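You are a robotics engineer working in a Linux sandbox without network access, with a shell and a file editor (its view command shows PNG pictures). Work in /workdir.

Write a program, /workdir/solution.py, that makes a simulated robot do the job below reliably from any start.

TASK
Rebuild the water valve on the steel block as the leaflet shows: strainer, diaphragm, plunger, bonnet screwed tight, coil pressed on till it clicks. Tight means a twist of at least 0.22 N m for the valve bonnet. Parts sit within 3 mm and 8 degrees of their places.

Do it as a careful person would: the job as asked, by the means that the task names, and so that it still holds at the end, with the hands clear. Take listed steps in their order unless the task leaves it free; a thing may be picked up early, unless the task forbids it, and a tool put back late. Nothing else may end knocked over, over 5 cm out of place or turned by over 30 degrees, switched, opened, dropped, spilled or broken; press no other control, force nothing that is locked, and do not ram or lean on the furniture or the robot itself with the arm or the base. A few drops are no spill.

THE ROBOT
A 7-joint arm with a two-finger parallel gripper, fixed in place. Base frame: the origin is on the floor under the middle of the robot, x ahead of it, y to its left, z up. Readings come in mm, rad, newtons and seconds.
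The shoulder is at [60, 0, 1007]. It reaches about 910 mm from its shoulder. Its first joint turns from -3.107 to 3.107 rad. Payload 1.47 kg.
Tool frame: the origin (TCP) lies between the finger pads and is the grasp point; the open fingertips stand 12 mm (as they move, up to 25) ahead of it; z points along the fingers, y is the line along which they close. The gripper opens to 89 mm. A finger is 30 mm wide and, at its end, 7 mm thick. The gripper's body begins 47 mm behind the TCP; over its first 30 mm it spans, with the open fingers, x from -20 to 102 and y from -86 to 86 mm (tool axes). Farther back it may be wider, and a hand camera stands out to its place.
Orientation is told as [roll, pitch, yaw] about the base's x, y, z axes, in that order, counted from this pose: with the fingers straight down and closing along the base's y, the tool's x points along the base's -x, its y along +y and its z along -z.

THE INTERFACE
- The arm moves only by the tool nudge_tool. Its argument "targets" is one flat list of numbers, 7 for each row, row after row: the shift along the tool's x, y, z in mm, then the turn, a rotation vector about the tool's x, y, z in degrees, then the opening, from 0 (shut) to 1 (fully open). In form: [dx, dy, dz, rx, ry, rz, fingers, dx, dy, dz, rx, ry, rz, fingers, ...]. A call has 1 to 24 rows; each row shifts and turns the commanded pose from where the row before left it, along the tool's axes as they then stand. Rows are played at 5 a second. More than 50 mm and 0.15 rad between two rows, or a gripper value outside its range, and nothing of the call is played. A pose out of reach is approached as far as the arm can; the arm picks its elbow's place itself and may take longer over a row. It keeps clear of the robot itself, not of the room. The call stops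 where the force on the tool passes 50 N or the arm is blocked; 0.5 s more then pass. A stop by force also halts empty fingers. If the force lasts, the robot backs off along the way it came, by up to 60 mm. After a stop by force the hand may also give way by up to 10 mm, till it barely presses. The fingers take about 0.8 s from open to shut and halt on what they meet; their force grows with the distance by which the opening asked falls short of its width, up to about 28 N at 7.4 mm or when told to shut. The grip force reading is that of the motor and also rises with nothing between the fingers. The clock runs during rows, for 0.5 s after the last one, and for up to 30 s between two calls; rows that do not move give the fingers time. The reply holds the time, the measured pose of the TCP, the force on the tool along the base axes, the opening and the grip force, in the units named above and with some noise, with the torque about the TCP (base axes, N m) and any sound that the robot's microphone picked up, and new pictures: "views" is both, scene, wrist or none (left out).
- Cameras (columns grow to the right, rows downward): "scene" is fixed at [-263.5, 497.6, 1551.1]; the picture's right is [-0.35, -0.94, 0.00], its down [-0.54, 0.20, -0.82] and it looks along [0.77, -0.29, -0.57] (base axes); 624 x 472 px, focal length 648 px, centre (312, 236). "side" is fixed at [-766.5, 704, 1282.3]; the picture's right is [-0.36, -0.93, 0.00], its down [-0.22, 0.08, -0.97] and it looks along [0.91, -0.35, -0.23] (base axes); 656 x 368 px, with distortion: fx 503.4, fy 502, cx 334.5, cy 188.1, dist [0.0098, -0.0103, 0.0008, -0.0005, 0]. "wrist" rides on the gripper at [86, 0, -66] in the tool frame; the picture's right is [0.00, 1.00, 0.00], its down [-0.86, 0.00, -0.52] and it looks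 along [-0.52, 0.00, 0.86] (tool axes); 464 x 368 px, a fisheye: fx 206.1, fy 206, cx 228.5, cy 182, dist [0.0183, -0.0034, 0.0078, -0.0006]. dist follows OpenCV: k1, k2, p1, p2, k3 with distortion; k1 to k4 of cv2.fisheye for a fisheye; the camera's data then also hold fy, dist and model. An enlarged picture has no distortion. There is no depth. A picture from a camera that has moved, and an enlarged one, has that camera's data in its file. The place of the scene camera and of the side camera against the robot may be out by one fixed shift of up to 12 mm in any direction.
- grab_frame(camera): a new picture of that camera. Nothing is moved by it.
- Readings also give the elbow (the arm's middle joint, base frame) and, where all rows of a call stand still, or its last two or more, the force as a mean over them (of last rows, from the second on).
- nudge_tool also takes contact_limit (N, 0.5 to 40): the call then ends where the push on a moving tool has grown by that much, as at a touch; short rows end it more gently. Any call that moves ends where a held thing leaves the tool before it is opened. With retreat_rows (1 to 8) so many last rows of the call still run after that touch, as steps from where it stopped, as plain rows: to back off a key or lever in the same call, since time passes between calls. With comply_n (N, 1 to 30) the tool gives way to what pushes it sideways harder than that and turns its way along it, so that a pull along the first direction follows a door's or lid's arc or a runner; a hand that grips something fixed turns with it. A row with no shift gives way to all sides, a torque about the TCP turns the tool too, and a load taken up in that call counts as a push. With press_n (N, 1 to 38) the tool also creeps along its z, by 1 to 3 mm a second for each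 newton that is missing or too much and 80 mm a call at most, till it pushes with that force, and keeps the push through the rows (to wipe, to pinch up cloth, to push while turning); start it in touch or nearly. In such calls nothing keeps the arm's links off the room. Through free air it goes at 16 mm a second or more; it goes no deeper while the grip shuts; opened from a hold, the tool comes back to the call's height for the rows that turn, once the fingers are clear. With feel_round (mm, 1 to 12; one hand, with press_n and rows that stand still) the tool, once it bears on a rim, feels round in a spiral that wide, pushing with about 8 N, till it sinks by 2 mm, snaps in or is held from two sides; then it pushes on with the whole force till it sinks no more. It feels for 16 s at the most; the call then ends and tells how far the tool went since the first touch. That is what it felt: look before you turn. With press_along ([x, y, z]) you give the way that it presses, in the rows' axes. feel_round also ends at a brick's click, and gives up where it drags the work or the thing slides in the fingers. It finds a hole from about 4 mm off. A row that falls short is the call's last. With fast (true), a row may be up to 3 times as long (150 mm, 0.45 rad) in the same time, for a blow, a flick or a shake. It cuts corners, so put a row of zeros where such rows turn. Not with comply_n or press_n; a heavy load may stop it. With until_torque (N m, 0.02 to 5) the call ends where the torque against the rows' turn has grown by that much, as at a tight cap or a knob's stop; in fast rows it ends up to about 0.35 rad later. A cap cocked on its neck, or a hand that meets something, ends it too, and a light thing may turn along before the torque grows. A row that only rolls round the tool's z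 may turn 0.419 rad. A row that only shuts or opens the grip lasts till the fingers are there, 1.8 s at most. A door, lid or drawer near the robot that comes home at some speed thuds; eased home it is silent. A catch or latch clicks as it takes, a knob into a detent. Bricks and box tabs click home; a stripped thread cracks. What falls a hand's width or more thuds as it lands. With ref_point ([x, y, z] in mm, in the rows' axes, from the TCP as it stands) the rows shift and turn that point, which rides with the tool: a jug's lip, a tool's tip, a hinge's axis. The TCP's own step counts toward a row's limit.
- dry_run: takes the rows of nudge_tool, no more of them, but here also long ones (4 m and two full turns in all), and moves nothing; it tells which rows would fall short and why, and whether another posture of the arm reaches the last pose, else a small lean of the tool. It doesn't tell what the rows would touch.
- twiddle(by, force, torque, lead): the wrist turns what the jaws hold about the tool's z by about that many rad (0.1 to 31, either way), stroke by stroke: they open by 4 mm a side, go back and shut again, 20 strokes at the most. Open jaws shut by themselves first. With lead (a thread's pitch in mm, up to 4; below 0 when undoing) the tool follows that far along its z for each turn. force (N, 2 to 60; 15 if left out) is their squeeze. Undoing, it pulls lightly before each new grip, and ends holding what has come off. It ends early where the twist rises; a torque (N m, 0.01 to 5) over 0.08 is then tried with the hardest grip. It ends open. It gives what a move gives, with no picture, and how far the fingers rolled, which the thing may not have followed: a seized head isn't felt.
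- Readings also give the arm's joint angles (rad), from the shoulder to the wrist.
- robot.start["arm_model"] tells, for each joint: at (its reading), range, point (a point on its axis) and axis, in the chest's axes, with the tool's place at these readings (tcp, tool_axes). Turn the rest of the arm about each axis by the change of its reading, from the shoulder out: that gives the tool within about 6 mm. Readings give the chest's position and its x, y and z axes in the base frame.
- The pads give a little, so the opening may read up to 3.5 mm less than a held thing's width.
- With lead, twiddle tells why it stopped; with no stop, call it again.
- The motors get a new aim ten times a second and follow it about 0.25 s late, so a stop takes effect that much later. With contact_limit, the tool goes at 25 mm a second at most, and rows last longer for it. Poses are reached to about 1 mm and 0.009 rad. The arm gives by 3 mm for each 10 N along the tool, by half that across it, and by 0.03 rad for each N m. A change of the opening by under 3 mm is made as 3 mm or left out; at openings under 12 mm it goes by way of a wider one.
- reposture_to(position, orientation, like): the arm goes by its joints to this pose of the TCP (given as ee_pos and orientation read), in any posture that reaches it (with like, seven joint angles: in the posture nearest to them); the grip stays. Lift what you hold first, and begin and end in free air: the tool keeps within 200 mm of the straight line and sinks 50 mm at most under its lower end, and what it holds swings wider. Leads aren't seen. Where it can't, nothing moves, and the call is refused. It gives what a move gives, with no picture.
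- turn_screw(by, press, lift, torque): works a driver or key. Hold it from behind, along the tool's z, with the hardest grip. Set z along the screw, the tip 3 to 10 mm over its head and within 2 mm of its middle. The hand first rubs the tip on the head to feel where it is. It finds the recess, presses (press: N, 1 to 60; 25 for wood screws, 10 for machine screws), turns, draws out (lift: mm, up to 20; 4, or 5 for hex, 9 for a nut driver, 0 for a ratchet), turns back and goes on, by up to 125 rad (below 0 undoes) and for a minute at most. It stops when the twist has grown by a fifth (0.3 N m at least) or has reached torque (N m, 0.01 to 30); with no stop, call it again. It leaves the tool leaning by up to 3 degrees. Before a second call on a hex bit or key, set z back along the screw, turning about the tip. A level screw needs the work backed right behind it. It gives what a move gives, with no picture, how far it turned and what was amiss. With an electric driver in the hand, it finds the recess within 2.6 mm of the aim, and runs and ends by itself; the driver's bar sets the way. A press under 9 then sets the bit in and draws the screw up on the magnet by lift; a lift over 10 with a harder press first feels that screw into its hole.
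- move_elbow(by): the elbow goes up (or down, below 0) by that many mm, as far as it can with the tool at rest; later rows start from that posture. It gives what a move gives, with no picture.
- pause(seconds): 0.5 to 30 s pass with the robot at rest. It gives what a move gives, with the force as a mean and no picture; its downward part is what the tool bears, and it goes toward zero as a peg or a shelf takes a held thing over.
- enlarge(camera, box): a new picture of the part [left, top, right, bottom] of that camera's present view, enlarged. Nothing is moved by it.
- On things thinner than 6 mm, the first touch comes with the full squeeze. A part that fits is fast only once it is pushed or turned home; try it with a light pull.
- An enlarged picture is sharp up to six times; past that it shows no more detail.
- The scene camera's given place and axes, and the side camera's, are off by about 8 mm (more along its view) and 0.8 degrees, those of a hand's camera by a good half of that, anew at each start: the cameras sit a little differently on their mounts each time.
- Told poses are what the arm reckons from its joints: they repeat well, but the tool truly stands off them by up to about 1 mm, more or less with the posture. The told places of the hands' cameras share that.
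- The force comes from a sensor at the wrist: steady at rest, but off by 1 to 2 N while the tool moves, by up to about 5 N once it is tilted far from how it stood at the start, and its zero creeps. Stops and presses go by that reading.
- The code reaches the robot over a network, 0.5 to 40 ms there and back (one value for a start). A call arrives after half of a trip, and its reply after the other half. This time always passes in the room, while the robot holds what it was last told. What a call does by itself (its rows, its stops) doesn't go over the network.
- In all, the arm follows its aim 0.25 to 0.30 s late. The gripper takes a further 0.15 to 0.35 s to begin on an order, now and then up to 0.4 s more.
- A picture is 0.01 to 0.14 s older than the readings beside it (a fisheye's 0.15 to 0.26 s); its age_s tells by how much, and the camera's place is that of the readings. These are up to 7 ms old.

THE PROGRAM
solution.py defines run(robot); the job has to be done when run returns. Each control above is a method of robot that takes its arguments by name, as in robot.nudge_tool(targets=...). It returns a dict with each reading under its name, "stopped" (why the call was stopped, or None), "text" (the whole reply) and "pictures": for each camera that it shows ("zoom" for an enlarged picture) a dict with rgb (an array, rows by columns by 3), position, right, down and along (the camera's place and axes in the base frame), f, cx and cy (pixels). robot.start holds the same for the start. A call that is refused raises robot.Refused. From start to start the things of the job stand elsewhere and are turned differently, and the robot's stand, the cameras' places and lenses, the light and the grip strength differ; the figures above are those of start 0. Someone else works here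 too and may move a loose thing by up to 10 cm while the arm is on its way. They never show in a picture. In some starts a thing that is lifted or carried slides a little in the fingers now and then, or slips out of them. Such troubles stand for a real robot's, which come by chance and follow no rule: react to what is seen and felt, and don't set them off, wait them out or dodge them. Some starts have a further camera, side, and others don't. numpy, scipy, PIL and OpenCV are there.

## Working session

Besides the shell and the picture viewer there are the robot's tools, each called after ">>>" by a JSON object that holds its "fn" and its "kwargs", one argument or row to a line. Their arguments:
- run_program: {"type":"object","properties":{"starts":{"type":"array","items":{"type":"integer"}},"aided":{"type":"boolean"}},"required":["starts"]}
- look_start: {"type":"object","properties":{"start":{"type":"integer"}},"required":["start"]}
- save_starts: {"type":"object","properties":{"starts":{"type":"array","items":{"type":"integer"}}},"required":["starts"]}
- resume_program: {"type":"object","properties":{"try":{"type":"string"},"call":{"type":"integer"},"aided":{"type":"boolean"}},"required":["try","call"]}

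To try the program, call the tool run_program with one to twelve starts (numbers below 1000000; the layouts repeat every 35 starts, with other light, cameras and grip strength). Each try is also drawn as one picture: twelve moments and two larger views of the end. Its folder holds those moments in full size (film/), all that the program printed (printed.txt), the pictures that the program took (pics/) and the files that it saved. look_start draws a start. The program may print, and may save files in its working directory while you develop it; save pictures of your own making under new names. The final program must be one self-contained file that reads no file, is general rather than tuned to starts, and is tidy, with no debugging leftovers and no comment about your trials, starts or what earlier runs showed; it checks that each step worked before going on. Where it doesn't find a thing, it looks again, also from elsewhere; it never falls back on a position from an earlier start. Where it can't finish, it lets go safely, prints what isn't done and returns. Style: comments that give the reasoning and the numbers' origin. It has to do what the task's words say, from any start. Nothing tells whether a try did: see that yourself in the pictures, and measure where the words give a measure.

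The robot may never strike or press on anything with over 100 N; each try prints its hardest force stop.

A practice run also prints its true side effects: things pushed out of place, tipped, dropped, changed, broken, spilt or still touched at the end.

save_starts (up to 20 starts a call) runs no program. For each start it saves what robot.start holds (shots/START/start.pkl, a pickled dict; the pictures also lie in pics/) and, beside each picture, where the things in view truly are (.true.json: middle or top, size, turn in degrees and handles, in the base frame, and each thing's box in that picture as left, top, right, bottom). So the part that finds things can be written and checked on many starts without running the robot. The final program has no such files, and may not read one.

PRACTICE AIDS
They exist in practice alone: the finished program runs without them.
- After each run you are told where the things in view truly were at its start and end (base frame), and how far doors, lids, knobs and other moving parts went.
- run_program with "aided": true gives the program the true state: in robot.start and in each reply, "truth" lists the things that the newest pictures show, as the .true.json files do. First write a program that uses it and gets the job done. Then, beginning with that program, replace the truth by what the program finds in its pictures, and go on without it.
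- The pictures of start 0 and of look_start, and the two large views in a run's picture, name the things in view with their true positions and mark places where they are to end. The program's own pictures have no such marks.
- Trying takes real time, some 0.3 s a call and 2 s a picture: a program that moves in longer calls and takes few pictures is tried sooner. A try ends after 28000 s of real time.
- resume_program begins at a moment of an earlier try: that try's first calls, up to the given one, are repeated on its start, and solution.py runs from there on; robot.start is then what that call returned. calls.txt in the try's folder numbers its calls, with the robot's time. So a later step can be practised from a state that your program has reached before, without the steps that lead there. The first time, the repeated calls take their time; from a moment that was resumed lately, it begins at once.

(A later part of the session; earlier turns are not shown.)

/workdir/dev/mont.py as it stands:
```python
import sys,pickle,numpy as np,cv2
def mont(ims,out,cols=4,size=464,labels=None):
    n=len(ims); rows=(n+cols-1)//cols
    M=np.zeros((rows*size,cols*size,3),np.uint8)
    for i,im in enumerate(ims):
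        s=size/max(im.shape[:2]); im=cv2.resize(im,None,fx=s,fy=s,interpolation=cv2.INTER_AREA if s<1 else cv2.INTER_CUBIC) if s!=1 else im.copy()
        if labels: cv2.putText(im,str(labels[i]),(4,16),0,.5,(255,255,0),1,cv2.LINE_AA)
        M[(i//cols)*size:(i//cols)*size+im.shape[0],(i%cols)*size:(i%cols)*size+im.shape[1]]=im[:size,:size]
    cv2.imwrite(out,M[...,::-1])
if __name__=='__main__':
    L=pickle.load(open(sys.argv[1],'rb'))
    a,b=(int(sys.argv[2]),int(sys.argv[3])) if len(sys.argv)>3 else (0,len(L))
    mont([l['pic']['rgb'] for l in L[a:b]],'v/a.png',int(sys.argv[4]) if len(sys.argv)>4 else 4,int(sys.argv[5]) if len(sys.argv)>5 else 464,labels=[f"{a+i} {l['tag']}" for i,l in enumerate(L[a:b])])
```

View /workdir/runs/014_start19/film.png

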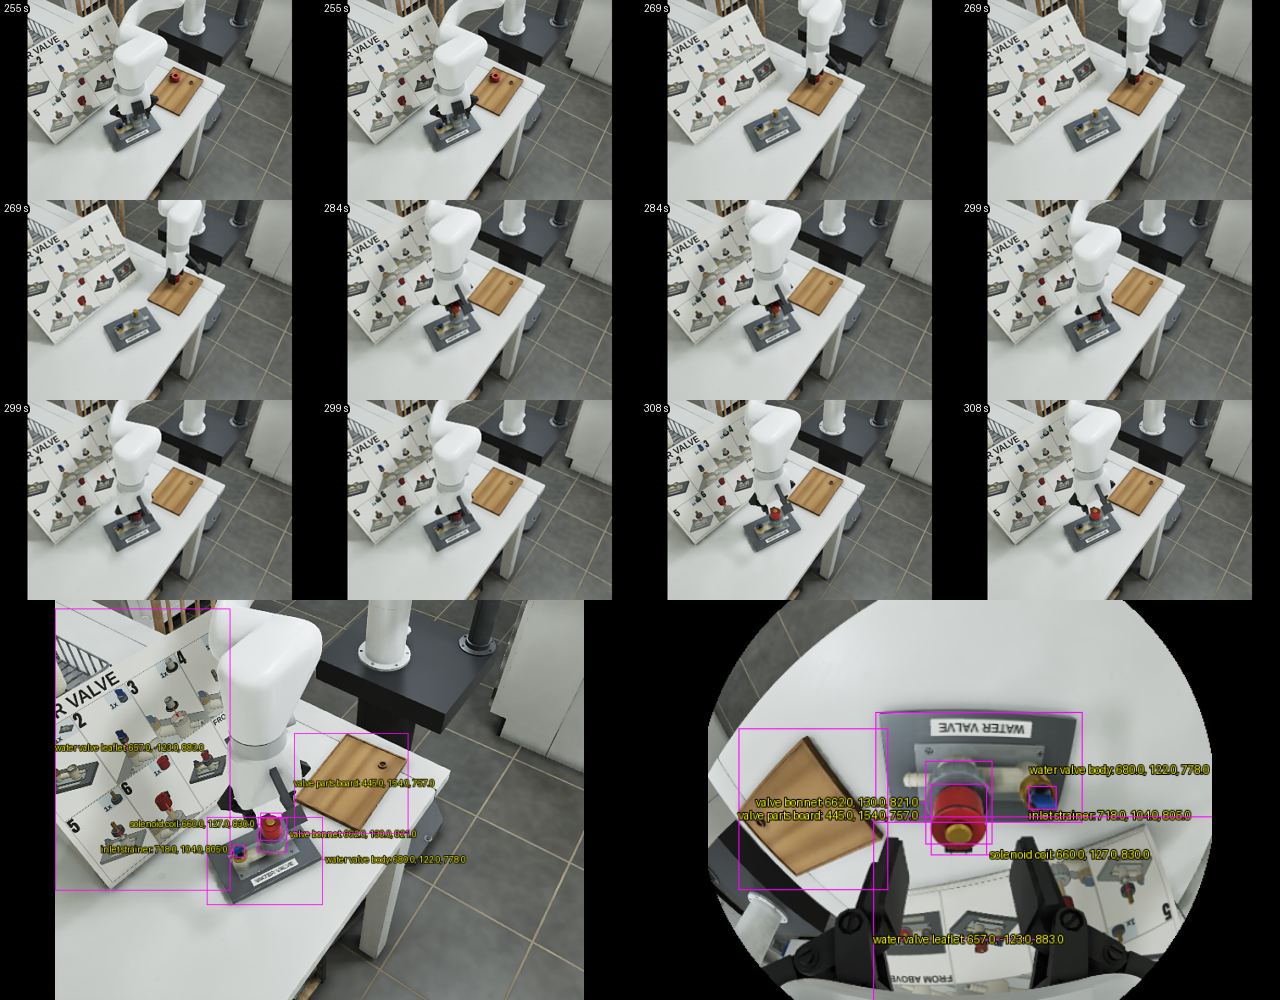

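```bash
cd /workdir; ls; ls dev runs; cat dev/base.py; cat dev/meas.py
```

```text
dev
pics
runs
shots
solution.py
start0
tab.py
v
dev:
base.py
body.json
m1.py
m2.py
m3.py
m4.py
meas.py
mont.py

runs:
003_start1
004_start0
005_start19
005_start3
006_start19
007_start19
008_start19
009_start19
010_start19
011_start19
012_start19
013_start19
014_start19
import numpy as np, pickle, time
from scipy.spatial.transform import Rotation as Rot
R0=np.diag([-1.,1.,-1.])
def rotz(a): return Rot.from_rotvec([0,0,a]).as_matrix()
def roty(a): return Rot.from_rotvec([0,a,0]).as_matrix()
def down(yaw,tilt=0): return rotz(yaw)@R0@roty(tilt)
class Arm:
    def __init__(s,robot):
        s.r=robot; s.take(robot.start); s.grip=min(1,s.last['width']/88.7); s.log=[]; s.cp=s.p.copy(); s.cR=s.R.copy()
    def take(s,r):
        s.last=r; s.p=np.array(r['ee_pos'],float); s.R=Rot.from_euler('xyz',r['orientation']).as_matrix()@R0
        return r
    def rows(s,p,R,grip,step=45,ang=.14):
        d=np.asarray(p,float)-s.cp; w=Rot.from_matrix(s.cR.T@R).as_rotvec()
        n=max(1,int(np.ceil(max(np.linalg.norm(d)/step,np.linalg.norm(w)/ang))))
        out=[];Rc=s.cR
        for i in range(n):
            out.append([*(Rc.T@d/n),*np.degrees(w/n),grip]); Rc=Rc@Rot.from_rotvec(w/n).as_matrix()
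        return out
    def move(s,p,R,grip=None,step=45,**kw):
        if grip is not None: s.grip=grip
        rows=s.rows(p,R,s.grip,step)
        s.cp=np.array(p,float); s.cR=R
        for i in range(0,len(rows),24):
            r=s.take(s.r.nudge_tool(targets=[float(x) for q in rows[i:i+24] for x in q],**kw))
            if r['stopped']:
                print('STOP',r['stopped']); s.cp=s.p.copy(); s.cR=s.R.copy(); break
        return r
    def err(s,p,R): return np.round(s.p-p,2),np.round(np.degrees(Rot.from_matrix(s.R@R.T).as_rotvec()),2)
    def hold(s,n=3,grip=None,**kw):
        if grip is not None: s.grip=grip
        return s.take(s.r.nudge_tool(targets=[0,0,0,0,0,0,s.grip]*n,**kw))
    def pause(s,t): return s.take(s.r.pause(seconds=t))
    def campos(s): return s.p+s.R@np.array([86,0,-66.])
    def pix(s,P):
        q=s.R.T@(np.asarray(P,float)-s.campos())
        c=np.array([q[1],-.8557*q[0]-.5175*q[2],-.5175*q[0]+.8557*q[2]])
        r=np.hypot(c[0],c[1]); th=np.arctan2(r,c[2]); th=th*(1+.0183*th**2-.0034*th**4+.0078*th**6-.0006*th**8)
        return np.array([228.5,182])+206.1*th*c[:2]/max(r,1e-9)
    def zoom(s,P,rad,tag=''):
        u=s.pix(P); h=max(206.1*rad/np.linalg.norm(np.asarray(P)-s.campos()),20)
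        box=[int(max(0,u[0]-h)),int(max(0,u[1]-h)),int(min(464,u[0]+h)),int(min(368,u[1]+h))]
        r=s.r.enlarge(camera='wrist',box=box); z=r['pictures']['zoom']
        s.log.append(dict(tag=tag,pic=z,p=s.p.copy(),R=s.R.copy(),P=P,box=box,width=s.last['width'],truth=r.get('truth'),q=s.last['joint angles']))
        return z
    def frame(s,cam='wrist',tag=''):
        r=s.r.grab_frame(camera=cam); z=r['pictures'][cam]
        s.log.append(dict(tag=tag,pic=z,p=s.p.copy(),R=s.R.copy(),width=s.last['width'],truth=r.get('truth')))
        return z
    def save(s,name='log.pkl'): pickle.dump(s.log,open(name,'wb'))
def truth(robot):
    T={}
    for t in robot.start['truth']: T[t['name'].split()[-1]]=t
    return T
def tip(w): return np.sqrt(55**2-(w/2-8.9)**2)-30.04
def show(tag,r): print(tag,'|',' ; '.join(l for l in r['text'].split('\n') if not l.startswith(('chest','elbow'))),{k:r[k] for k in r if k not in ('stopped', 'text', 't', 'ee_pos', 'orientation', 'wrist_force', 'ft_torque', 'width', 'finger_force', 'joint angles', 'elbow', 'chest position', 'chest axes', 'truth', 'pictures','mean force')})
def tr(a,*names):
    r=a.r.grab_frame(camera='scene'); print('   truth',[(t['name'].split()[-1],t['centre'],t.get('yaw'),t.get('tilt')) for t in r.get('truth',[]) if t['name'].split()[-1] in names])
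import numpy as np, cv2, pickle, sys
from scipy.spatial.transform import Rotation as Rot
from scipy.optimize import least_squares
from scipy.ndimage import map_coordinates
sys.path.insert(0,'/workdir/dev')
from mont import mont
def rv(w): return Rot.from_rotvec(w).as_matrix()
class View:
    def __init__(s,pic):
        s.rgb=pic['rgb']; A=np.array([pic['right'],pic['down'],pic['along']],float).T
        u,_,vt=np.linalg.svd(A); s.A=u@vt; s.c=np.array(pic['position'],float); s.f=pic['f']; s.cc=np.array([pic['cx'],pic['cy']])
        s.img=cv2.GaussianBlur(s.rgb.astype(np.float32),(0,0),.8)
    def pose(s,cal): return s.c+s.A@cal[:3], s.A@rv(cal[3:6]/100)
    def proj(s,P,cal):
        c,A=s.pose(cal); q=(P-c)@A; return q[:,:2]/q[:,2:]*s.f+s.cc-OFF
    def ray(s,uv,cal):
        c,A=s.pose(cal); d=A@np.array([*((np.array(uv)+OFF-s.cc)/s.f),1]); return c,d/np.linalg.norm(d)
OFF=0.5
def tri(rays):
    M=np.zeros((3,3));b=np.zeros(3)
    for c,d in rays: N=np.eye(3)-np.outer(d,d); M+=N; b+=N@c
    return np.linalg.solve(M,b)
def ortho(v,cal,O,Rb,z,ext,res):
    xs=np.arange(-ext[0],ext[0],res); ys=np.arange(ext[1],-ext[1],-res)
    X,Y=np.meshgrid(xs,ys); P=O+np.stack([X.ravel(),Y.ravel(),np.full(X.size,z)],1)@Rb.T
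    uv=v.proj(P,cal).astype(np.float32).reshape(*X.shape,2)
    return cv2.remap(v.rgb,uv[...,0],uv[...,1],cv2.INTER_LINEAR)

def ring(r,z,x=0,y=0,n=48):
    a=(np.arange(n)+.5)*2*np.pi/n
    return np.c_[x+r*np.cos(a),y+r*np.sin(a),np.full(n,z)],np.c_[-np.sin(a),np.cos(a),0*a]
def seg(a,b,n=12):
    a,b=np.array(a,float),np.array(b,float); t=(np.arange(n)+.7)/(n+.4)
    return a+t[:,None]*(b-a),np.tile((b-a)/np.linalg.norm(b-a),(n,1))
def wall(r,z0,z1,c,x=0,y=0,n=8):
    d=c[:2]-[x,y]; a=np.arctan2(d[1],d[0]); b=np.arccos(min(1,r/np.linalg.norm(d)))
    S=[seg([x+r*np.cos(a+s*b),y+r*np.sin(a+s*b),z0],[x+r*np.cos(a+s*b),y+r*np.sin(a+s*b),z1],n) for s in(1,-1)]
    return np.vstack([s[0] for s in S]),np.vstack([s[1] for s in S])
def rect(x0,x1,y0,y1,z,n=12):
    C=[(x0,y0,z),(x1,y0,z),(x1,y1,z),(x0,y1,z)]; S=[seg(C[i],C[(i+1)%4],n) for i in range(4)]
    return np.vstack([s[0] for s in S]),np.vstack([s[1] for s in S])
def visible(P,c,solids):
    d=c-P; d/=np.linalg.norm(d,axis=1)[:,None]; t=np.r_[np.arange(.5,6,.4),np.arange(6,70,1.)]
    Q=P[:,None]+d[:,None]*t[None,:,None]; hid=np.zeros(len(P),bool); e=.15
    for s in solids:
        if s[0]=='t':
            _,x,y,ri,ro,z0,z1=s; r=np.hypot(Q[...,0]-x,Q[...,1]-y)
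            hid|=((r<ro-e)&(r>(ri+e if ri else -1))&(Q[...,2]>z0+e)&(Q[...,2]<z1-e)).any(1)
        else:
            hid|=((Q>np.array(s[1])+e)&(Q<np.array(s[2])-e)).all(2).any(1)
    return ~hid
def match(v,uv,n,rng):
    s=np.arange(-rng-1,rng+1.01,.5); Q=uv[:,None]+n[:,None]*s[None,:,None]
    I=cv2.remap(v.img,Q[...,0].astype(np.float32),Q[...,1].astype(np.float32),cv2.INTER_CUBIC,borderMode=cv2.BORDER_REPLICATE)
    g=np.linalg.norm(I[:,2:]-I[:,:-2],axis=2); s=s[1:-1]
    pk=(g[:,1:-1]>=g[:,2:])&(g[:,1:-1]>g[:,:-2]); sc=np.where(pk,np.sqrt(g[:,1:-1])*np.exp(-.5*(s[1:-1]/(rng*.7))**2),0)
    k=sc.argmax(1)+1; i=np.arange(len(uv)); a,b,c=g[i,k-1],g[i,k],g[i,k+1]
    off=s[k]+.5*.5*(a-c)/np.minimum(a-2*b+c,-1e-6)
    ok=(sc.max(1)>0)&(b>3)&(uv>3).all(1)&(uv<np.array(v.rgb.shape[1::-1])-4).all(1)
    return off,ok,b
def fitdims(views,model,D,free,ranges=(6,4,3,2,2),out=None,prior=.02):
    """views: list of (View,key); model(D,key)->(R,O,cal,fn(c)->edges, solids)"""
    D=dict(D)
    def pts(D,v,key):
        R,O,cal,fn,sol=model(D,key); c=(v.pose(cal)[0]-O)@R; E=fn(c)
        P=np.vstack([e[0] for e in E.values()]); T=np.vstack([e[1] for e in E.values()])
        return P,T,R,O,cal,c,sol,np.concatenate([[k]*len(e[0]) for k,e in E.items()])
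    for rng in ranges:
        M=[]
        for v,key in views:
            P,T,R,O,cal,c,sol,names=pts(D,v,key); vis=visible(P,c,sol)
            uv=v.proj(O+P@R.T,cal); t=v.proj(O+(P+.01*T)@R.T,cal)-uv; t/=np.linalg.norm(t,axis=1)[:,None]+1e-12; n=np.c_[t[:,1],-t[:,0]]
            off,ok,g=match(v,uv,n,rng); ok&=vis; M.append((ok,(uv+n*off[:,None])[ok],n[ok],vis,names,g))
        x0=np.array([D[k] for k in free],float)
        def res(x):
            E=dict(D); E.update(zip(free,x)); r=[]
            for (v,key),(ok,q,n,*_) in zip(views,M):
                P,T,R,O,cal,*_=pts(E,v,key); r.append(((v.proj(O+P[ok]@R.T,cal)-q)*n).sum(1))
            return np.concatenate(r+[(x-x0)*prior])
        s=least_squares(res,x0,loss='cauchy',f_scale=max(.4,rng/5),max_nfev=15); D.update(zip(free,s.x))
    r=s.fun[:-len(free)]; names=np.concatenate([m[4][m[0]] for m in M]); g=np.concatenate([m[5][m[0]] for m in M]); allv=np.concatenate([m[4][m[3]] for m in M])
    print('  '.join(f'{k}:{D[k]:.2f}' for k in free))
    for k in dict.fromkeys(allv): print(f'   {k:10s} n={np.sum(names==k)}/{np.sum(allv==k)} med|r|={np.median(abs(r[names==k])):.2f} mean={np.median(r[names==k]):.2f} g={np.median(g[names==k]):.0f}')
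    if out:
        ims=[]
        for (v,key),m in zip(views,M):
            P,T,R,O,cal,*_=pts(D,v,key); im=cv2.resize(v.rgb,None,fx=2,fy=2,interpolation=cv2.INTER_CUBIC)
            for u in v.proj(O+P[m[3]]@R.T,cal): cv2.circle(im,tuple(int(x) for x in (u*2+.5)*8),10,(0,255,0),-1,cv2.LINE_AA,3)
            ims.append(im)
        mont([ims[i] for i in out[1]],out[0],out[2],out[3])
    return D
```

```bash
cd /workdir; cat dev/m3.py; cat dev/m4.py; cat dev/mont.py; cat tab.py; python3 tab.py | head -150
```

```text
from meas import *
import meas,json
views=[]
for s in (19,3):
    L=pickle.load(open(f'/workdir/runs/005_start{s}/log.pkl','rb'))
    views+=[(View(l['pic']),s) for l in L[15:25]]
D=dict(bx=85,by=55,bz=14,lx=42,ly0=-48,ly1=-34,lz=14.2,px=56,py=28,pz=15.5,cx=20,ix=-42,dz=44,dr=4,cz=54,cro=18,cri=14.8,czi=53,crm=15.8,cro2=17.3,czo=53.3,iz=56,iro=13,iri=9.3,izi=55,irm=10.3,fz=42,fr=6,izo=55.5,iro2=12.5)
for s,(x,y,a) in {19:(680,122,155),3:(721,209,137)}.items():
    D.update({f'x{s}':x,f'y{s}':y,f'a{s}':a}); D.update({f'c{i}_{s}':0. for i in range(6)})
t=np.array([-1.9,14.83,-15.67])+31*np.array([0,-.5175,.8557]); print(t)
for i,v in enumerate([*t,1.04,.15,.19]): D[f'c{i}_19']=v
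D['x19']+=.3;D['y19']+=.1
def model(D,s,stage=1):
    R=rv([0,0,np.radians(D[f'a{s}'])]); O=np.array([D[f'x{s}'],D[f'y{s}'],750]); cal=np.array([D[f'c{i}_{s}'] for i in range(6)])
    def fn(c):
        E=dict(label=rect(-D['lx'],D['lx'],D['ly0'],D['ly1'],D['lz']),block=rect(-D['bx'],D['bx'],-D['by'],D['by'],D['bz']),plate=rect(-D['px'],D['px'],-D['py'],D['py'],D['pz']),dot=ring(D['dr'],D['dz'],D['cx'],n=24))
        if STAGE>0: E.update(cro=ring(D['cro'],D['czo'],D['cx']),cri=ring(D['cri'],D['czi'],D['cx']),iro=ring(D['iro'],D['izo'],D['ix']),iri=ring(D['iri'],D['izi'],D['ix']),fl=ring(D['fr'],D['fz'],D['ix'],n=24))
        if STAGE>1: E.update(crm=ring(D['crm'],D['cz'],D['cx']),irm=ring(D['irm'],D['iz'],D['ix']))
        return E
    sol=[('t',20,0,15.8,17.5,14,54),('t',20,0,14.8,18,14,53),('t',20,0,0,18,14,44),('t',-42,0,9.4,13,14,55),('t',-42,0,0,13,14,42),('b',(-42,-11,14),(20,11,36)),('b',(20,-6,24),(66,6,36))]
    return R,O,cal,fn,sol
pose=lambda s:[f'x{s}',f'y{s}',f'a{s}']+[f'c{i}_{s}' for i in range(6)]
STAGE=0
for s in (19,3):
    D=fitdims([v for v in views if v[1]==s][::2],model,D,pose(s),ranges=(20,15,10,6,4,3))
STAGE=1
D=fitdims(views,model,D,pose(19)+pose(3)+'bx by bz lx ly0 ly1 px py pz cx ix dz dr cro cri czi czo iro iri izi izo fz fr'.split(),ranges=(4,3,2))
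STAGE=2
D=fitdims(views,model,D,pose(19)+pose(3)+'bx by bz lx ly0 ly1 px py pz cx ix dz dr cro cri czi czo iro iri izi izo fz fr cz crm iz irm'.split(),ranges=(2,1.5),out=('/workdir/v/a.png',[1,5,12,19],2,928))
json.dump(D,open('body.json','w'))
from meas import *
import json
B=json.load(open('body.json'))
L=pickle.load(open(f'/workdir/runs/005_start19/log.pkl','rb'))
cal=np.array([B[f'c{i}_19'] for i in range(6)])
def box_edges(lo,hi,n=6):
    S=[]
    for ax in range(3):
        o=[i for i in range(3) if i!=ax]
        for u in (lo,hi):
            for w in (lo,hi):
                a=np.zeros(3);a[o[0]]=u[o[0]];a[o[1]]=w[o[1]];b=a.copy();a[ax]=lo[ax];b[ax]=hi[ax];S.append(seg(a,b,n))
    return np.vstack([s[0] for s in S]),np.vstack([s[1] for s in S])
def run(name,idx,D,edges,sol,stages):
    views=[(View(L[i]['pic']),0) for i in idx]
    def model(D,k): return rv([0,0,np.radians(D['a'])]),np.array([D['x'],D['y'],758]),cal,(lambda c:edges(D,c)),sol
    print(name)
    for free,rng in stages: D=fitdims(views,model,D,free.split(),ranges=rng,out=(f'/workdir/v/{name}.png',[0,1,2],3,640),prior=.05)
run('dia',[1,6,11],dict(x=444,y=188,a=0,r0=14,z0=3,r1=8,z1=3,z2=20,r2=5.4,z3=19,r3=6.4,z4=10),
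 lambda D,c:dict(disc=ring(D['r0'],D['z0']),foot=ring(D['r1'],D['z1']),top=ring(D['r1'],D['z2']),bore=ring(D['r2'],D['z3']),ch=ring(D['r3'],D['z2']),wall=wall(D['r1'],4,19,c),floor=ring(D['r2'],D['z4'])),
 [('t',0,0,0,14,0,3),('t',0,0,5.4,8,0,19),('t',0,0,6.4,8,0,20)],[('x y',(12,8,5)),('x y r0 z0 r1 z1 z2 r2 z3 z4',(10,8,5)),('x y r0 z0 r1 z1 z2 r2 z3 r3 z4',(4,3,2))])
run('plu',[2,7,12],dict(x=400,y=194,a=0,r0=5,z0=27,r1=4,z1=28,g0=13,g1=14.5),
 lambda D,c:dict(top=ring(D['r1'],D['z1']),ch=ring(D['r0'],D['z0']),wall=wall(D['r0'],1,26,c),g0=ring(D['r0'],D['g0']),g1=ring(D['r0'],D['g1'])),
 [('t',0,0,0,5,0,27),('t',0,0,0,4,0,28)],[('x y',(12,8,5)),('x y r0 z0 r1 z1 g0 g1',(10,6,4,3,2))])
run('bon',[3,8,13],dict(x=492,y=129,a=0,r0=22.5,z0=18,r1=12,z1=22,r2=7,z2=54.5,r3=5.5,z3=56,zb=0),
 lambda D,c:dict(cap=ring(D['r0'],D['z0']),bot=ring(D['r0'],D['zb']),boss=ring(D['r1'],D['z1']),bossf=ring(D['r1'],D['z0']),foot=ring(D['r2'],D['z1']),wall=wall(D['r2'],23,54,c),ch=ring(D['r2'],D['z2']),top=ring(D['r3'],D['z3'])),
 [('t',0,0,0,22.5,0,18),('t',0,0,0,12,0,22),('t',0,0,0,7,0,54.5)],[('x y',(12,8,5)),('x y r0 z0 r1 z1 r2 z2 r3 z3 zb',(12,10,8,6,4,3,2))])
run('coil',[4,9,14],dict(x=407,y=123,a=-177,r0=16,z0=27.3,r1=7.5,z1=28,g0=25,g1=26.5,g2=2,tx=9,ty=22,tz0=12,tz1=26),
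 lambda D,c:dict(top=ring(D['r0'],D['z0']),bore=ring(D['r1'],D['z1']),wall=wall(D['r0'],3,24,c),g0=ring(D['r0'],D['g0']),g2=ring(D['r0'],D['g2']),term=box_edges((-D['tx'],13,D['tz0']),(D['tx'],D['ty'],D['tz1']))),
 [('t',0,0,7.5,16,0,28),('b',(-9,13,12),(9,22,26))],[('x y',(12,8,5)),('x y r0 z0 r1 z1 g0 g2 tx ty tz0 tz1',(12,10,8,6,4,3,2))])
run('str',[0,5,10],dict(x=505,y=192,a=-177,r0=9,z0=13,z1=10.5,z2=2.5,z3=1,tx=7,ty=2,tz=27),
 lambda D,c:dict(top=ring(D['r0'],D['z0']),b1=ring(D['r0'],D['z1']),b2=ring(D['r0'],D['z2']),b3=ring(D['r0'],D['z3']),tab=box_edges((-D['tx'],-D['ty'],D['z0']),(D['tx'],D['ty'],D['tz']))),
 [('t',0,0,0,9,0,12),('b',(-7,-2,12),(7,2,27))],[('x y',(12,8,5)),('x y r0 z0 z1 z2 z3 tx ty tz',(12,10,8,6,4,3,2))])
cv2.imwrite('/workdir/v/a.png',np.vstack([cv2.imread(f'/workdir/v/{n}.png') for n in('dia','plu','bon')]))
cv2.imwrite('/workdir/v/b.png',np.vstack([cv2.imread(f'/workdir/v/{n}.png') for n in('coil','str')]))
import sys,pickle,numpy as np,cv2
def mont(ims,out,cols=4,size=464,labels=None):
    n=len(ims); rows=(n+cols-1)//cols
    M=np.zeros((rows*size,cols*size,3),np.uint8)
    for i,im in enumerate(ims):
        s=size/max(im.shape[:2]); im=cv2.resize(im,None,fx=s,fy=s,interpolation=cv2.INTER_AREA if s<1 else cv2.INTER_CUBIC) if s!=1 else im.copy()
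        if labels: cv2.putText(im,str(labels[i]),(4,16),0,.5,(255,255,0),1,cv2.LINE_AA)
        M[(i//cols)*size:(i//cols)*size+im.shape[0],(i%cols)*size:(i%cols)*size+im.shape[1]]=im[:size,:size]
    cv2.imwrite(out,M[...,::-1])
if __name__=='__main__':
    L=pickle.load(open(sys.argv[1],'rb'))
    a,b=(int(sys.argv[2]),int(sys.argv[3])) if len(sys.argv)>3 else (0,len(L))
    mont([l['pic']['rgb'] for l in L[a:b]],'v/a.png',int(sys.argv[4]) if len(sys.argv)>4 else 4,int(sys.argv[5]) if len(sys.argv)>5 else 464,labels=[f"{a+i} {l['tag']}" for i,l in enumerate(L[a:b])])
import json,pickle,glob,os
import numpy as np
from PIL import Image
for s in range(35):
    if not os.path.exists(f'shots/{s}/start.pkl'): continue
    d=pickle.load(open(f'shots/{s}/start.pkl','rb'))
    P=d['pictures']
    T={}
    for c in ('scene','wrist','side'):
        f=f'shots/{s}/pics/000_{c}.true.json'
        if os.path.exists(f):
            for t in json.load(open(f))['things']: T[t['name']]=t
    print(s,d['ee_pos'],d['orientation'][2],d['chest position'][2],P['scene']['position'],P['scene']['rgb'].shape[:2],round(P['scene']['f']),P['wrist']['f'],P['wrist']['rgb'].shape[:2])
    print('    ',' | '.join(f"{n.split()[-1][:5]} {[int(x) for x in t['centre']]} y{int(t.get('yaw',999))}"+(f" T{t['tilt']}" if t.get('tilt') else '') for n,t in T.items()))
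0 [435.2, 265.6, 1058.4] -0.002 1007.0 [-263.5  497.6 1551.1] (472, 624) 648 206.1 (368, 464)
     body [711, 86, 778] y113 | strai [557, 164, 771] y180 | diaph [495, 164, 768] y180 | plung [495, 83, 772] y87 | bonne [540, 102, 786] y180 | coil [441, 113, 772] y-58 | board [495, 130, 757] y180
1 [380.2, 162.6, 1080.1] 0.0 1006.9 [1042.9  599.9 1438.4] (472, 624) 608 206.1 (368, 464)
     body [729, 97, 778] y-161 | strai [554, 133, 771] y171 | diaph [418, 172, 768] y-26 | plung [404, 131, 772] y-61 | bonne [528, 75, 786] y171 | coil [443, 87, 772] y171 | board [487, 110, 757] y171
2 [390.1, 290.6, 1058.4] 0.002 1007.0 [ 207.5 -318.  1352.4] (472, 624) 589 206.1 (368, 464)
     body [614, 325, 778] y103 | strai [540, -11, 763] y-176 | diaph [611, 79, 768] y-92 | plung [610, 19, 772] y-92 | bonne [674, 122, 786] y-92 | coil [646, 5, 772] y5
3 [261.3, 307.2, 1064.8] -0.002 1007.0 [1016.2  699.6 1483.9] (472, 624) 648 206.1 (368, 464)
     body [721, 209, 778] y137 | strai [539, 317, 759] y1 T90 | diaph [491, 273, 768] y-25 | plung [418, 237, 772] y79 | bonne [511, 193, 781] y-13 T90 | coil [430, 189, 772] y-27 | board [488, 226, 757] y171
4 [383.9, -54.7, 1075.3] 0.002 1007.0 [-196.6  917.1 1534.5] (472, 624) 648 206.1 (368, 464)
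     body [678, 272, 778] y-163 | strai [509, 339, 771] y176 | diaph [447, 344, 768] y176 | plung [361, 272, 772] y-85 | bonne [487, 279, 786] y176 | coil [402, 285, 772] y176 | top [447, -168, 762] y-150 T9 | sauce [460, -190, 760] y0 | stub [448, -210, 762] y-30 T8 | peel [485, -190, 763] y90 T6 | leafl [717, 40, 883] y170
5 [156.6, 390.2, 1070.2] 0.0 1006.9 [ 942.4  661.9 1650.1] (472, 624) 608 206.1 (368, 464)
     body [702, 293, 778] y120 | strai [392, 199, 763] y149 | diaph [495, 314, 768] y-180 | plung [404, 269, 772] y156 | bonne [510, 245, 781] y98 T90 | coil [455, 251, 772] y-180
6 [372.0, 275.0, 1070.4] 0.0 1007.1 [1055.8  726.7 1821.4] (472, 624) 648 206.1 (368, 464)
     body [712, 124, 778] y167 | strai [556, 160, 771] y179 | diaph [502, 177, 768] y-105 | plung [434, 163, 772] y179 | bonne [532, 112, 781] y57 T90 | coil [436, 96, 772] y-55 | board [493, 128, 757] y179
7 [191.3, 416.3, 1026.0] 0.0 1007.0 [ 999.9  591.7 1523.2] (472, 624) 630 206.1 (368, 464)
     body [673, 251, 778] y-48 | strai [504, 243, 771] y179 | diaph [425, 179, 768] y-32 | plung [475, 240, 772] y-38 | bonne [486, 181, 786] y179 | coil [368, 207, 772] y106 | board [441, 209, 757] y179
8 [425.6, 115.2, 1060.3] 0.0 1006.8 [ 867.3  647.6 1554.2] (472, 624) 645 206.1 (368, 464)
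     body [672, 249, 778] y61 | strai [498, 306, 771] y-166 | diaph [438, 291, 768] y-166 | plung [379, 221, 772] y143 | bonne [496, 242, 786] y-166 | coil [419, 237, 772] y0 | leafl [648, -2, 883] y-175 | board [446, 258, 757] y-166 | top [447, -218, 762] y-150 T9
9 [207.2, 454.9, 1062.6] 0.0 1007.0 [ 482.6 -238.1 1399.6] (472, 624) 648 206.1 (368, 464)
     body [331, 452, 778] y-144 | strai [445, 306, 771] y14 | diaph [502, 283, 768] y-39 | plung [548, 245, 772] y-39 | bonne [507, 359, 786] y-39 | coil [573, 306, 772] y-39 | leafl [498, 625, 883] y-48
10 [455.9, -68.5, 1057.6] 0.0 1007.0 [  98.4  653.2 1362.9] (472, 624) 567 206.1 (368, 464)
     body [705, 280, 778] y-86 | strai [386, 266, 763] y-123 | diaph [495, 265, 768] y-18 | plung [456, 261, 772] y-61 | bonne [547, 209, 786] y175 | coil [449, 197, 772] y57 | leafl [668, -33, 883] y176 | top [497, -218, 762] y-150 T9 | sauce [510, -240, 760] y0 | peel [535, -240, 763] y90 T6 | stub [498, -260, 762] y-30 T8 | board [504, 240, 757] y175
11 [232.5, 423.1, 1054.7] 0.0 1007.0 [ 960.   574.7 1621.7] (472, 624) 555 206.1 (368, 464)
     body [674, 230, 778] y85 | strai [557, 214, 771] y180 | diaph [484, 184, 768] y-135 | plung [490, 234, 772] y26 | bonne [540, 152, 786] y180 | coil [416, 140, 772] y-15
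12 [365.9, 140.1, 1071.6] 0.0 1007.1 [ 280.3  665.1 1608.6] (472, 624) 614 206.1 (368, 464)
     body [657, 321, 778] y-105 | strai [507, 314, 771] y180 | diaph [403, 328, 768] y-115 | plung [355, 220, 772] y-52 | bonne [490, 252, 786] y-180 | coil [405, 251, 772] y-180 | board [445, 280, 757] y180 | top [447, -168, 762] y-150 T9 | leafl [728, 45, 883] y168
13 [406.3, 221.4, 1037.9] 0.0 1006.9 [ 118.  620. 1478.] (472, 624) 648 206.1 (368, 464)
     body [654, 301, 778] y117 | strai [443, 379, 759] y-163 T90 | diaph [441, 303, 768] y178 | plung [352, 251, 772] y52 | bonne [483, 239, 786] y178 | coil [398, 241, 772] y178 | board [439, 269, 757] y178 | leafl [651, 72, 883] y-178
14 [470.4, 252.3, 1009.6] 0.0 1006.8 [ -17.5  583.  1352.8] (472, 624) 638 206.1 (368, 464)
     body [634, 327, 778] y101 | strai [501, 329, 771] y-73 | diaph [435, 312, 768] y168 | plung [355, 300, 772] y-123 | bonne [490, 252, 786] y-180 | coil [405, 251, 772] y-180 | board [445, 280, 757] y-180 | leafl [647, 59, 883] y-173
15 [238.5, 394.3, 1094.5] 0.0 1007.2 [ -43.2  736.2 1392.6] (472, 624) 648 206.1 (368, 464)
     body [629, 255, 778] y65 | strai [466, 352, 771] y-72 | diaph [396, 331, 768] y-74 | plung [335, 260, 772] y-63 | bonne [457, 275, 781] y-9 T90 | coil [342, 305, 772] y-157 | board [413, 316, 757] y-166
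16 [415.8, 277.9, 1103.2] -0.003 1007.0 [ 208.9  599.4 1539.3] (472, 624) 648 206.1 (368, 464)
     body [650, 173, 778] y77 | strai [445, 259, 763] y1 | diaph [432, 212, 768] y180 | plung [395, 231, 772] y45 | bonne [477, 150, 786] y180 | coil [354, 139, 772] y126 | board [432, 178, 757] y180
17 [155.5, 481.3, 1052.3] 0.0 1007.1 [ 319.5 -323.6 1444.9] (472, 624) 648 206.1 (368, 464)
     body [624, 241, 778] y-125 | strai [457, 314, 771] y-180 | diaph [395, 314, 768] y-180 | plung [310, 335, 772] y180 | bonne [440, 252, 786] y-180 | coil [355, 251, 772] y-180 | board [395, 280, 757] y-180
18 [429.7, 263.6, 1013.2] 0.0 1007.1 [ 912.8  667.9 1507.9] (472, 624) 648 206.1 (368, 464)
     body [625, 314, 778] y-110 | strai [459, 343, 771] y-175 | diaph [397, 338, 768] y-175 | plung [291, 279, 764] y29 | bonne [447, 280, 786] y-175 | coil [362, 272, 772] y-175 | board [400, 304, 757] y-175 | leafl [568, 61, 883] y-179
19 [371.9, 383.0, 1076.2] 0.0 1007.2 [1015.4  464.  1548.7] (472, 624) 623 206.1 (368, 464)
     body [680, 122, 778] y155 | strai [505, 192, 771] y-177 | diaph [444, 188, 768] y-177 | plung [400, 194, 772] y117 | bonne [492, 129, 786] y-177 | coil [407, 123, 772] y-177 | board [445, 154, 757] y-177
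21 [453.8, -13.1, 1040.6] 0.002 1007.0 [ 130.5  520.5 1434. ] (472, 624) 648 206.1 (368, 464)
     body [710, 150, 778] y71 | strai [564, 202, 771] y172 | diaph [476, 160, 768] y124 | plung [432, 189, 772] y-117 | bonne [538, 143, 786] y172 | coil [418, 148, 772] y-178 | leafl [658, -131, 883] y-179 | board [498, 177, 757] y172 | top [497, -318, 762] y-150 T9 | sauce [510, -340, 760] y0 | peel [535, -340, 763] y90 T6 | stub [498, -360, 762] y-30 T8
22 [203.7, 317.6, 1025.7] -0.002 1006.9 [1005.7  715.8 1322. ] (472, 624) 648 206.1 (368, 464)
     body [658, 166, 778] y176 | strai [502, 178, 771] y179 | diaph [458, 184, 768] y-126 | plung [380, 179, 772] y179 | bonne [485, 116, 786] y179 | coil [400, 116, 772] y179 | board [440, 144, 757] y179
23 [368.6, 131.8, 1100.1] 0.0 1007.1 [ -52.3  589.7 1398.5] (472, 624) 625 206.1 (368, 464)
     body [635, 318, 778] y-42 | strai [459, 323, 771] y179 | diaph [321, 343, 768] y130 | plung [310, 236, 772] y65 | bonne [440, 261, 786] y179 | coil [355, 262, 772] y179 | board [396, 290, 757] y179 | leafl [632, 53, 883] y178
24 [392.8, 97.4, 1104.8] 0.0 1007.0 [   1.6  585.4 1350.6] (472, 624) 648 206.1 (368, 464)
     body [664, 173, 778] y-173 | strai [500, 232, 771] y-175 | diaph [438, 227, 768] y-175 | plung [415, 153, 772] y-82 | bonne [488, 169, 786] y-175 | coil [368, 151, 772] y-56 | board [441, 193, 757] y-175 | leafl [720, -36, 883] y179
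25 [413.9, 206.3, 1054.3] -0.002 1007.1 [ 174.7 -210.7 1354.4] (472, 624) 648 206.1 (368, 464)
     body [311, 561, 778] y74 | strai [339, 407, 771] y-96 | diaph [333, 357, 768] y-50 | plung [343, 314, 772] y-32 | bonne [402, 363, 781] y-137 T90 | coil [339, 262, 773] y-126 T2 | board [366, 342, 757] y-96 | leafl [618, 525, 883] y-86
26 [243.0, 462.8, 1037.9] 0.0 1006.9 [ 918.8  621.6 1504.8] (472, 624) 609 206.1 (368, 464)
     body [684, 205, 778] y91 | strai [500, 323, 759] y176 T90 | diaph [493, 255, 768] y174 | plung [409, 290, 772] y39 | bonne [491, 193, 781] y31 T90 | coil [424, 218, 772] y173 | board [490, 221, 757] y174
27 [340.8, 344.0, 1045.5] 0.0 1007.1 [1002.3  520.3 1541. ] (472, 624) 648 206.1 (368, 464)
     body [669, 195, 778] y-6 | strai [507, 264, 771] y-180 | diaph [445, 264, 768] y180 | plung [335, 189, 764] y116 | bonne [490, 202, 786] y180 | coil [411, 194, 772] y-66 | board [445, 230, 757] y-180
28 [434.1, 251.1, 1052.3] 0.0 1006.9 [ -36.3  784.9 1725.7] (472, 624) 648 206.1 (368, 464)
     body [691, 311, 778] y-82 | strai [475, 149, 759] y20 T90 | diaph [531, 306, 768] y-99 | plung [403, 312, 772] y-158 | bonne [533, 250, 786] y-178 | coil [470, 296, 772] y62 | board [487, 277, 757] y-178 | leafl [704, 38, 883] y-179
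29 [380.3, -158.2, 1089.5] 0.002 1007.0 [-256.9  638.  1635.5] (472, 624) 648 206.1 (368, 464)
     body [708, 206, 778] y129 | strai [554, 236, 771] y172 | diaph [492, 245, 768] y172 | plung [395, 169, 772] y164 | bonne [528, 177, 786] y172 | coil [464, 199, 772] y105 | top [497, -218, 762] y-150 T9 | stub [498, -260, 762] y-30 T8 | sauce [510, -240, 760] y0 | peel [535, -240, 763] y90 T6 | leafl [676, -16, 883] y-179
30 [248.1, 359.3, 1081.6] 0.0 1007.0 [ 111.3  807.1 1454.1] (472, 624) 648 206.1 (368, 464)
     body [713, 294, 778] y-179 | strai [563, 246, 771] y-179 | diaph [501, 245, 768] y-179 | plung [533, 249, 772] y-8 | bonne [547, 184, 786] y-179 | coil [462, 182, 772] y-179 | board [501, 211, 757] y-179
31 [442.1, 299.8, 1047.8] 0.0 1007.1 [ 446.7 -335.1 1387.6] (472, 624) 643 206.1 (368, 464)
     body [463, 362, 778] y-79 | strai [465, 212, 771] y-90 | diaph [450, 159, 768] y12 | plung [509, 72, 772] y19 | bonne [527, 195, 786] y-90 | coil [528, 110, 772] y-90 | board [499, 150, 757] y-90 | leafl [712, 431, 883] y-98
32 [472.6, 12.8, 1029.0] -0.007 1007.1 [1002.1  450.3 1522.6] (472, 624) 648 206.1 (368, 464)
     body [651, 178, 778] y180 | strai [414, 78, 759] y-4 T90 | diaph [482, 233, 768] y119 | plung [394, 241, 772] y167 | bonne [495, 161, 786] y-179 | coil [440, 178, 772] y-9 | leafl [631, -76, 883] y-176 | board [449, 188, 757] y-179 | top [447, -268, 762] y-150 T9 | peel [485, -290, 763] y90 T6 | sauce [460, -290, 760] y0 | stub [448, -310, 762] y-30 T8 | spong [672, -291, 766] y999
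33 [258.6, 287.0, 1064.4] 0.0 1007.1 [ -81.9  667.7 1332.4] (472, 624) 648 206.1 (368, 464)
     body [631, 205, 778] y-150 | strai [450, 309, 771] y-167 | diaph [390, 295, 768] y-167 | plung [330, 186, 772] y15 | bonne [423, 236, 781] y169 T90 | coil [365, 225, 772] y-167 | board [398, 262, 757] y-167
34 [425.5, -181.7, 1009.9] -0.002 1007.2 [  50.   495.6 1409. ] (472, 624) 530 206.1 (368, 464)
     body [728, 217, 778] y62 | strai [373, 91, 759] y137 T90 | diaph [497, 217, 768] y-177 | plung [420, 195, 772] y88 | bonne [545, 157, 786] y-177 | coil [460, 152, 772] y-177 | top [497, -268, 762] y-150 T9 | sauce [510, -290, 760] y0 | stub [498, -310, 762] y-30 T8 | peel [535, -290, 763] y90 T6 | leafl [671, -51, 883] y-176 | mug [680, -475, 813] y40
```

```bash
cd /workdir; python3 - <<'E'
import pickle,sys,numpy as np,cv2
sys.path.insert(0,'dev')
from mont import mont
ims=[];lab=[]
for s in (0,3,9,13,17,25,31,34):
    d=pickle.load(open(f'shots/{s}/start.pkl','rb'))
    for c in ('scene','wrist'):
        ims.append(d['pictures'][c]['rgb']);lab.append(f'{s} {c}')
mont(ims,'v/a.png',4,480,lab)
E
python3 dev/mont.py runs/005_start3/log.pkl 0 20 5 380; cp v/a.png v/b.png
python3 - <<'E'
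import pickle,sys,numpy as np,cv2
sys.path.insert(0,'/workdir/dev')
from mont import mont
ims=[];lab=[]
for s in (0,3,9,13,17,25,31,34):
    d=pickle.load(open(f'/workdir/shots/{s}/start.pkl','rb'))
    for c in ('scene','wrist'):
        ims.append(d['pictures'][c]['rgb']);lab.append(f'{s} {c}')
mont(ims,'/workdir/v/a.png',4,480,lab)
E
```

```text
(no output)
```

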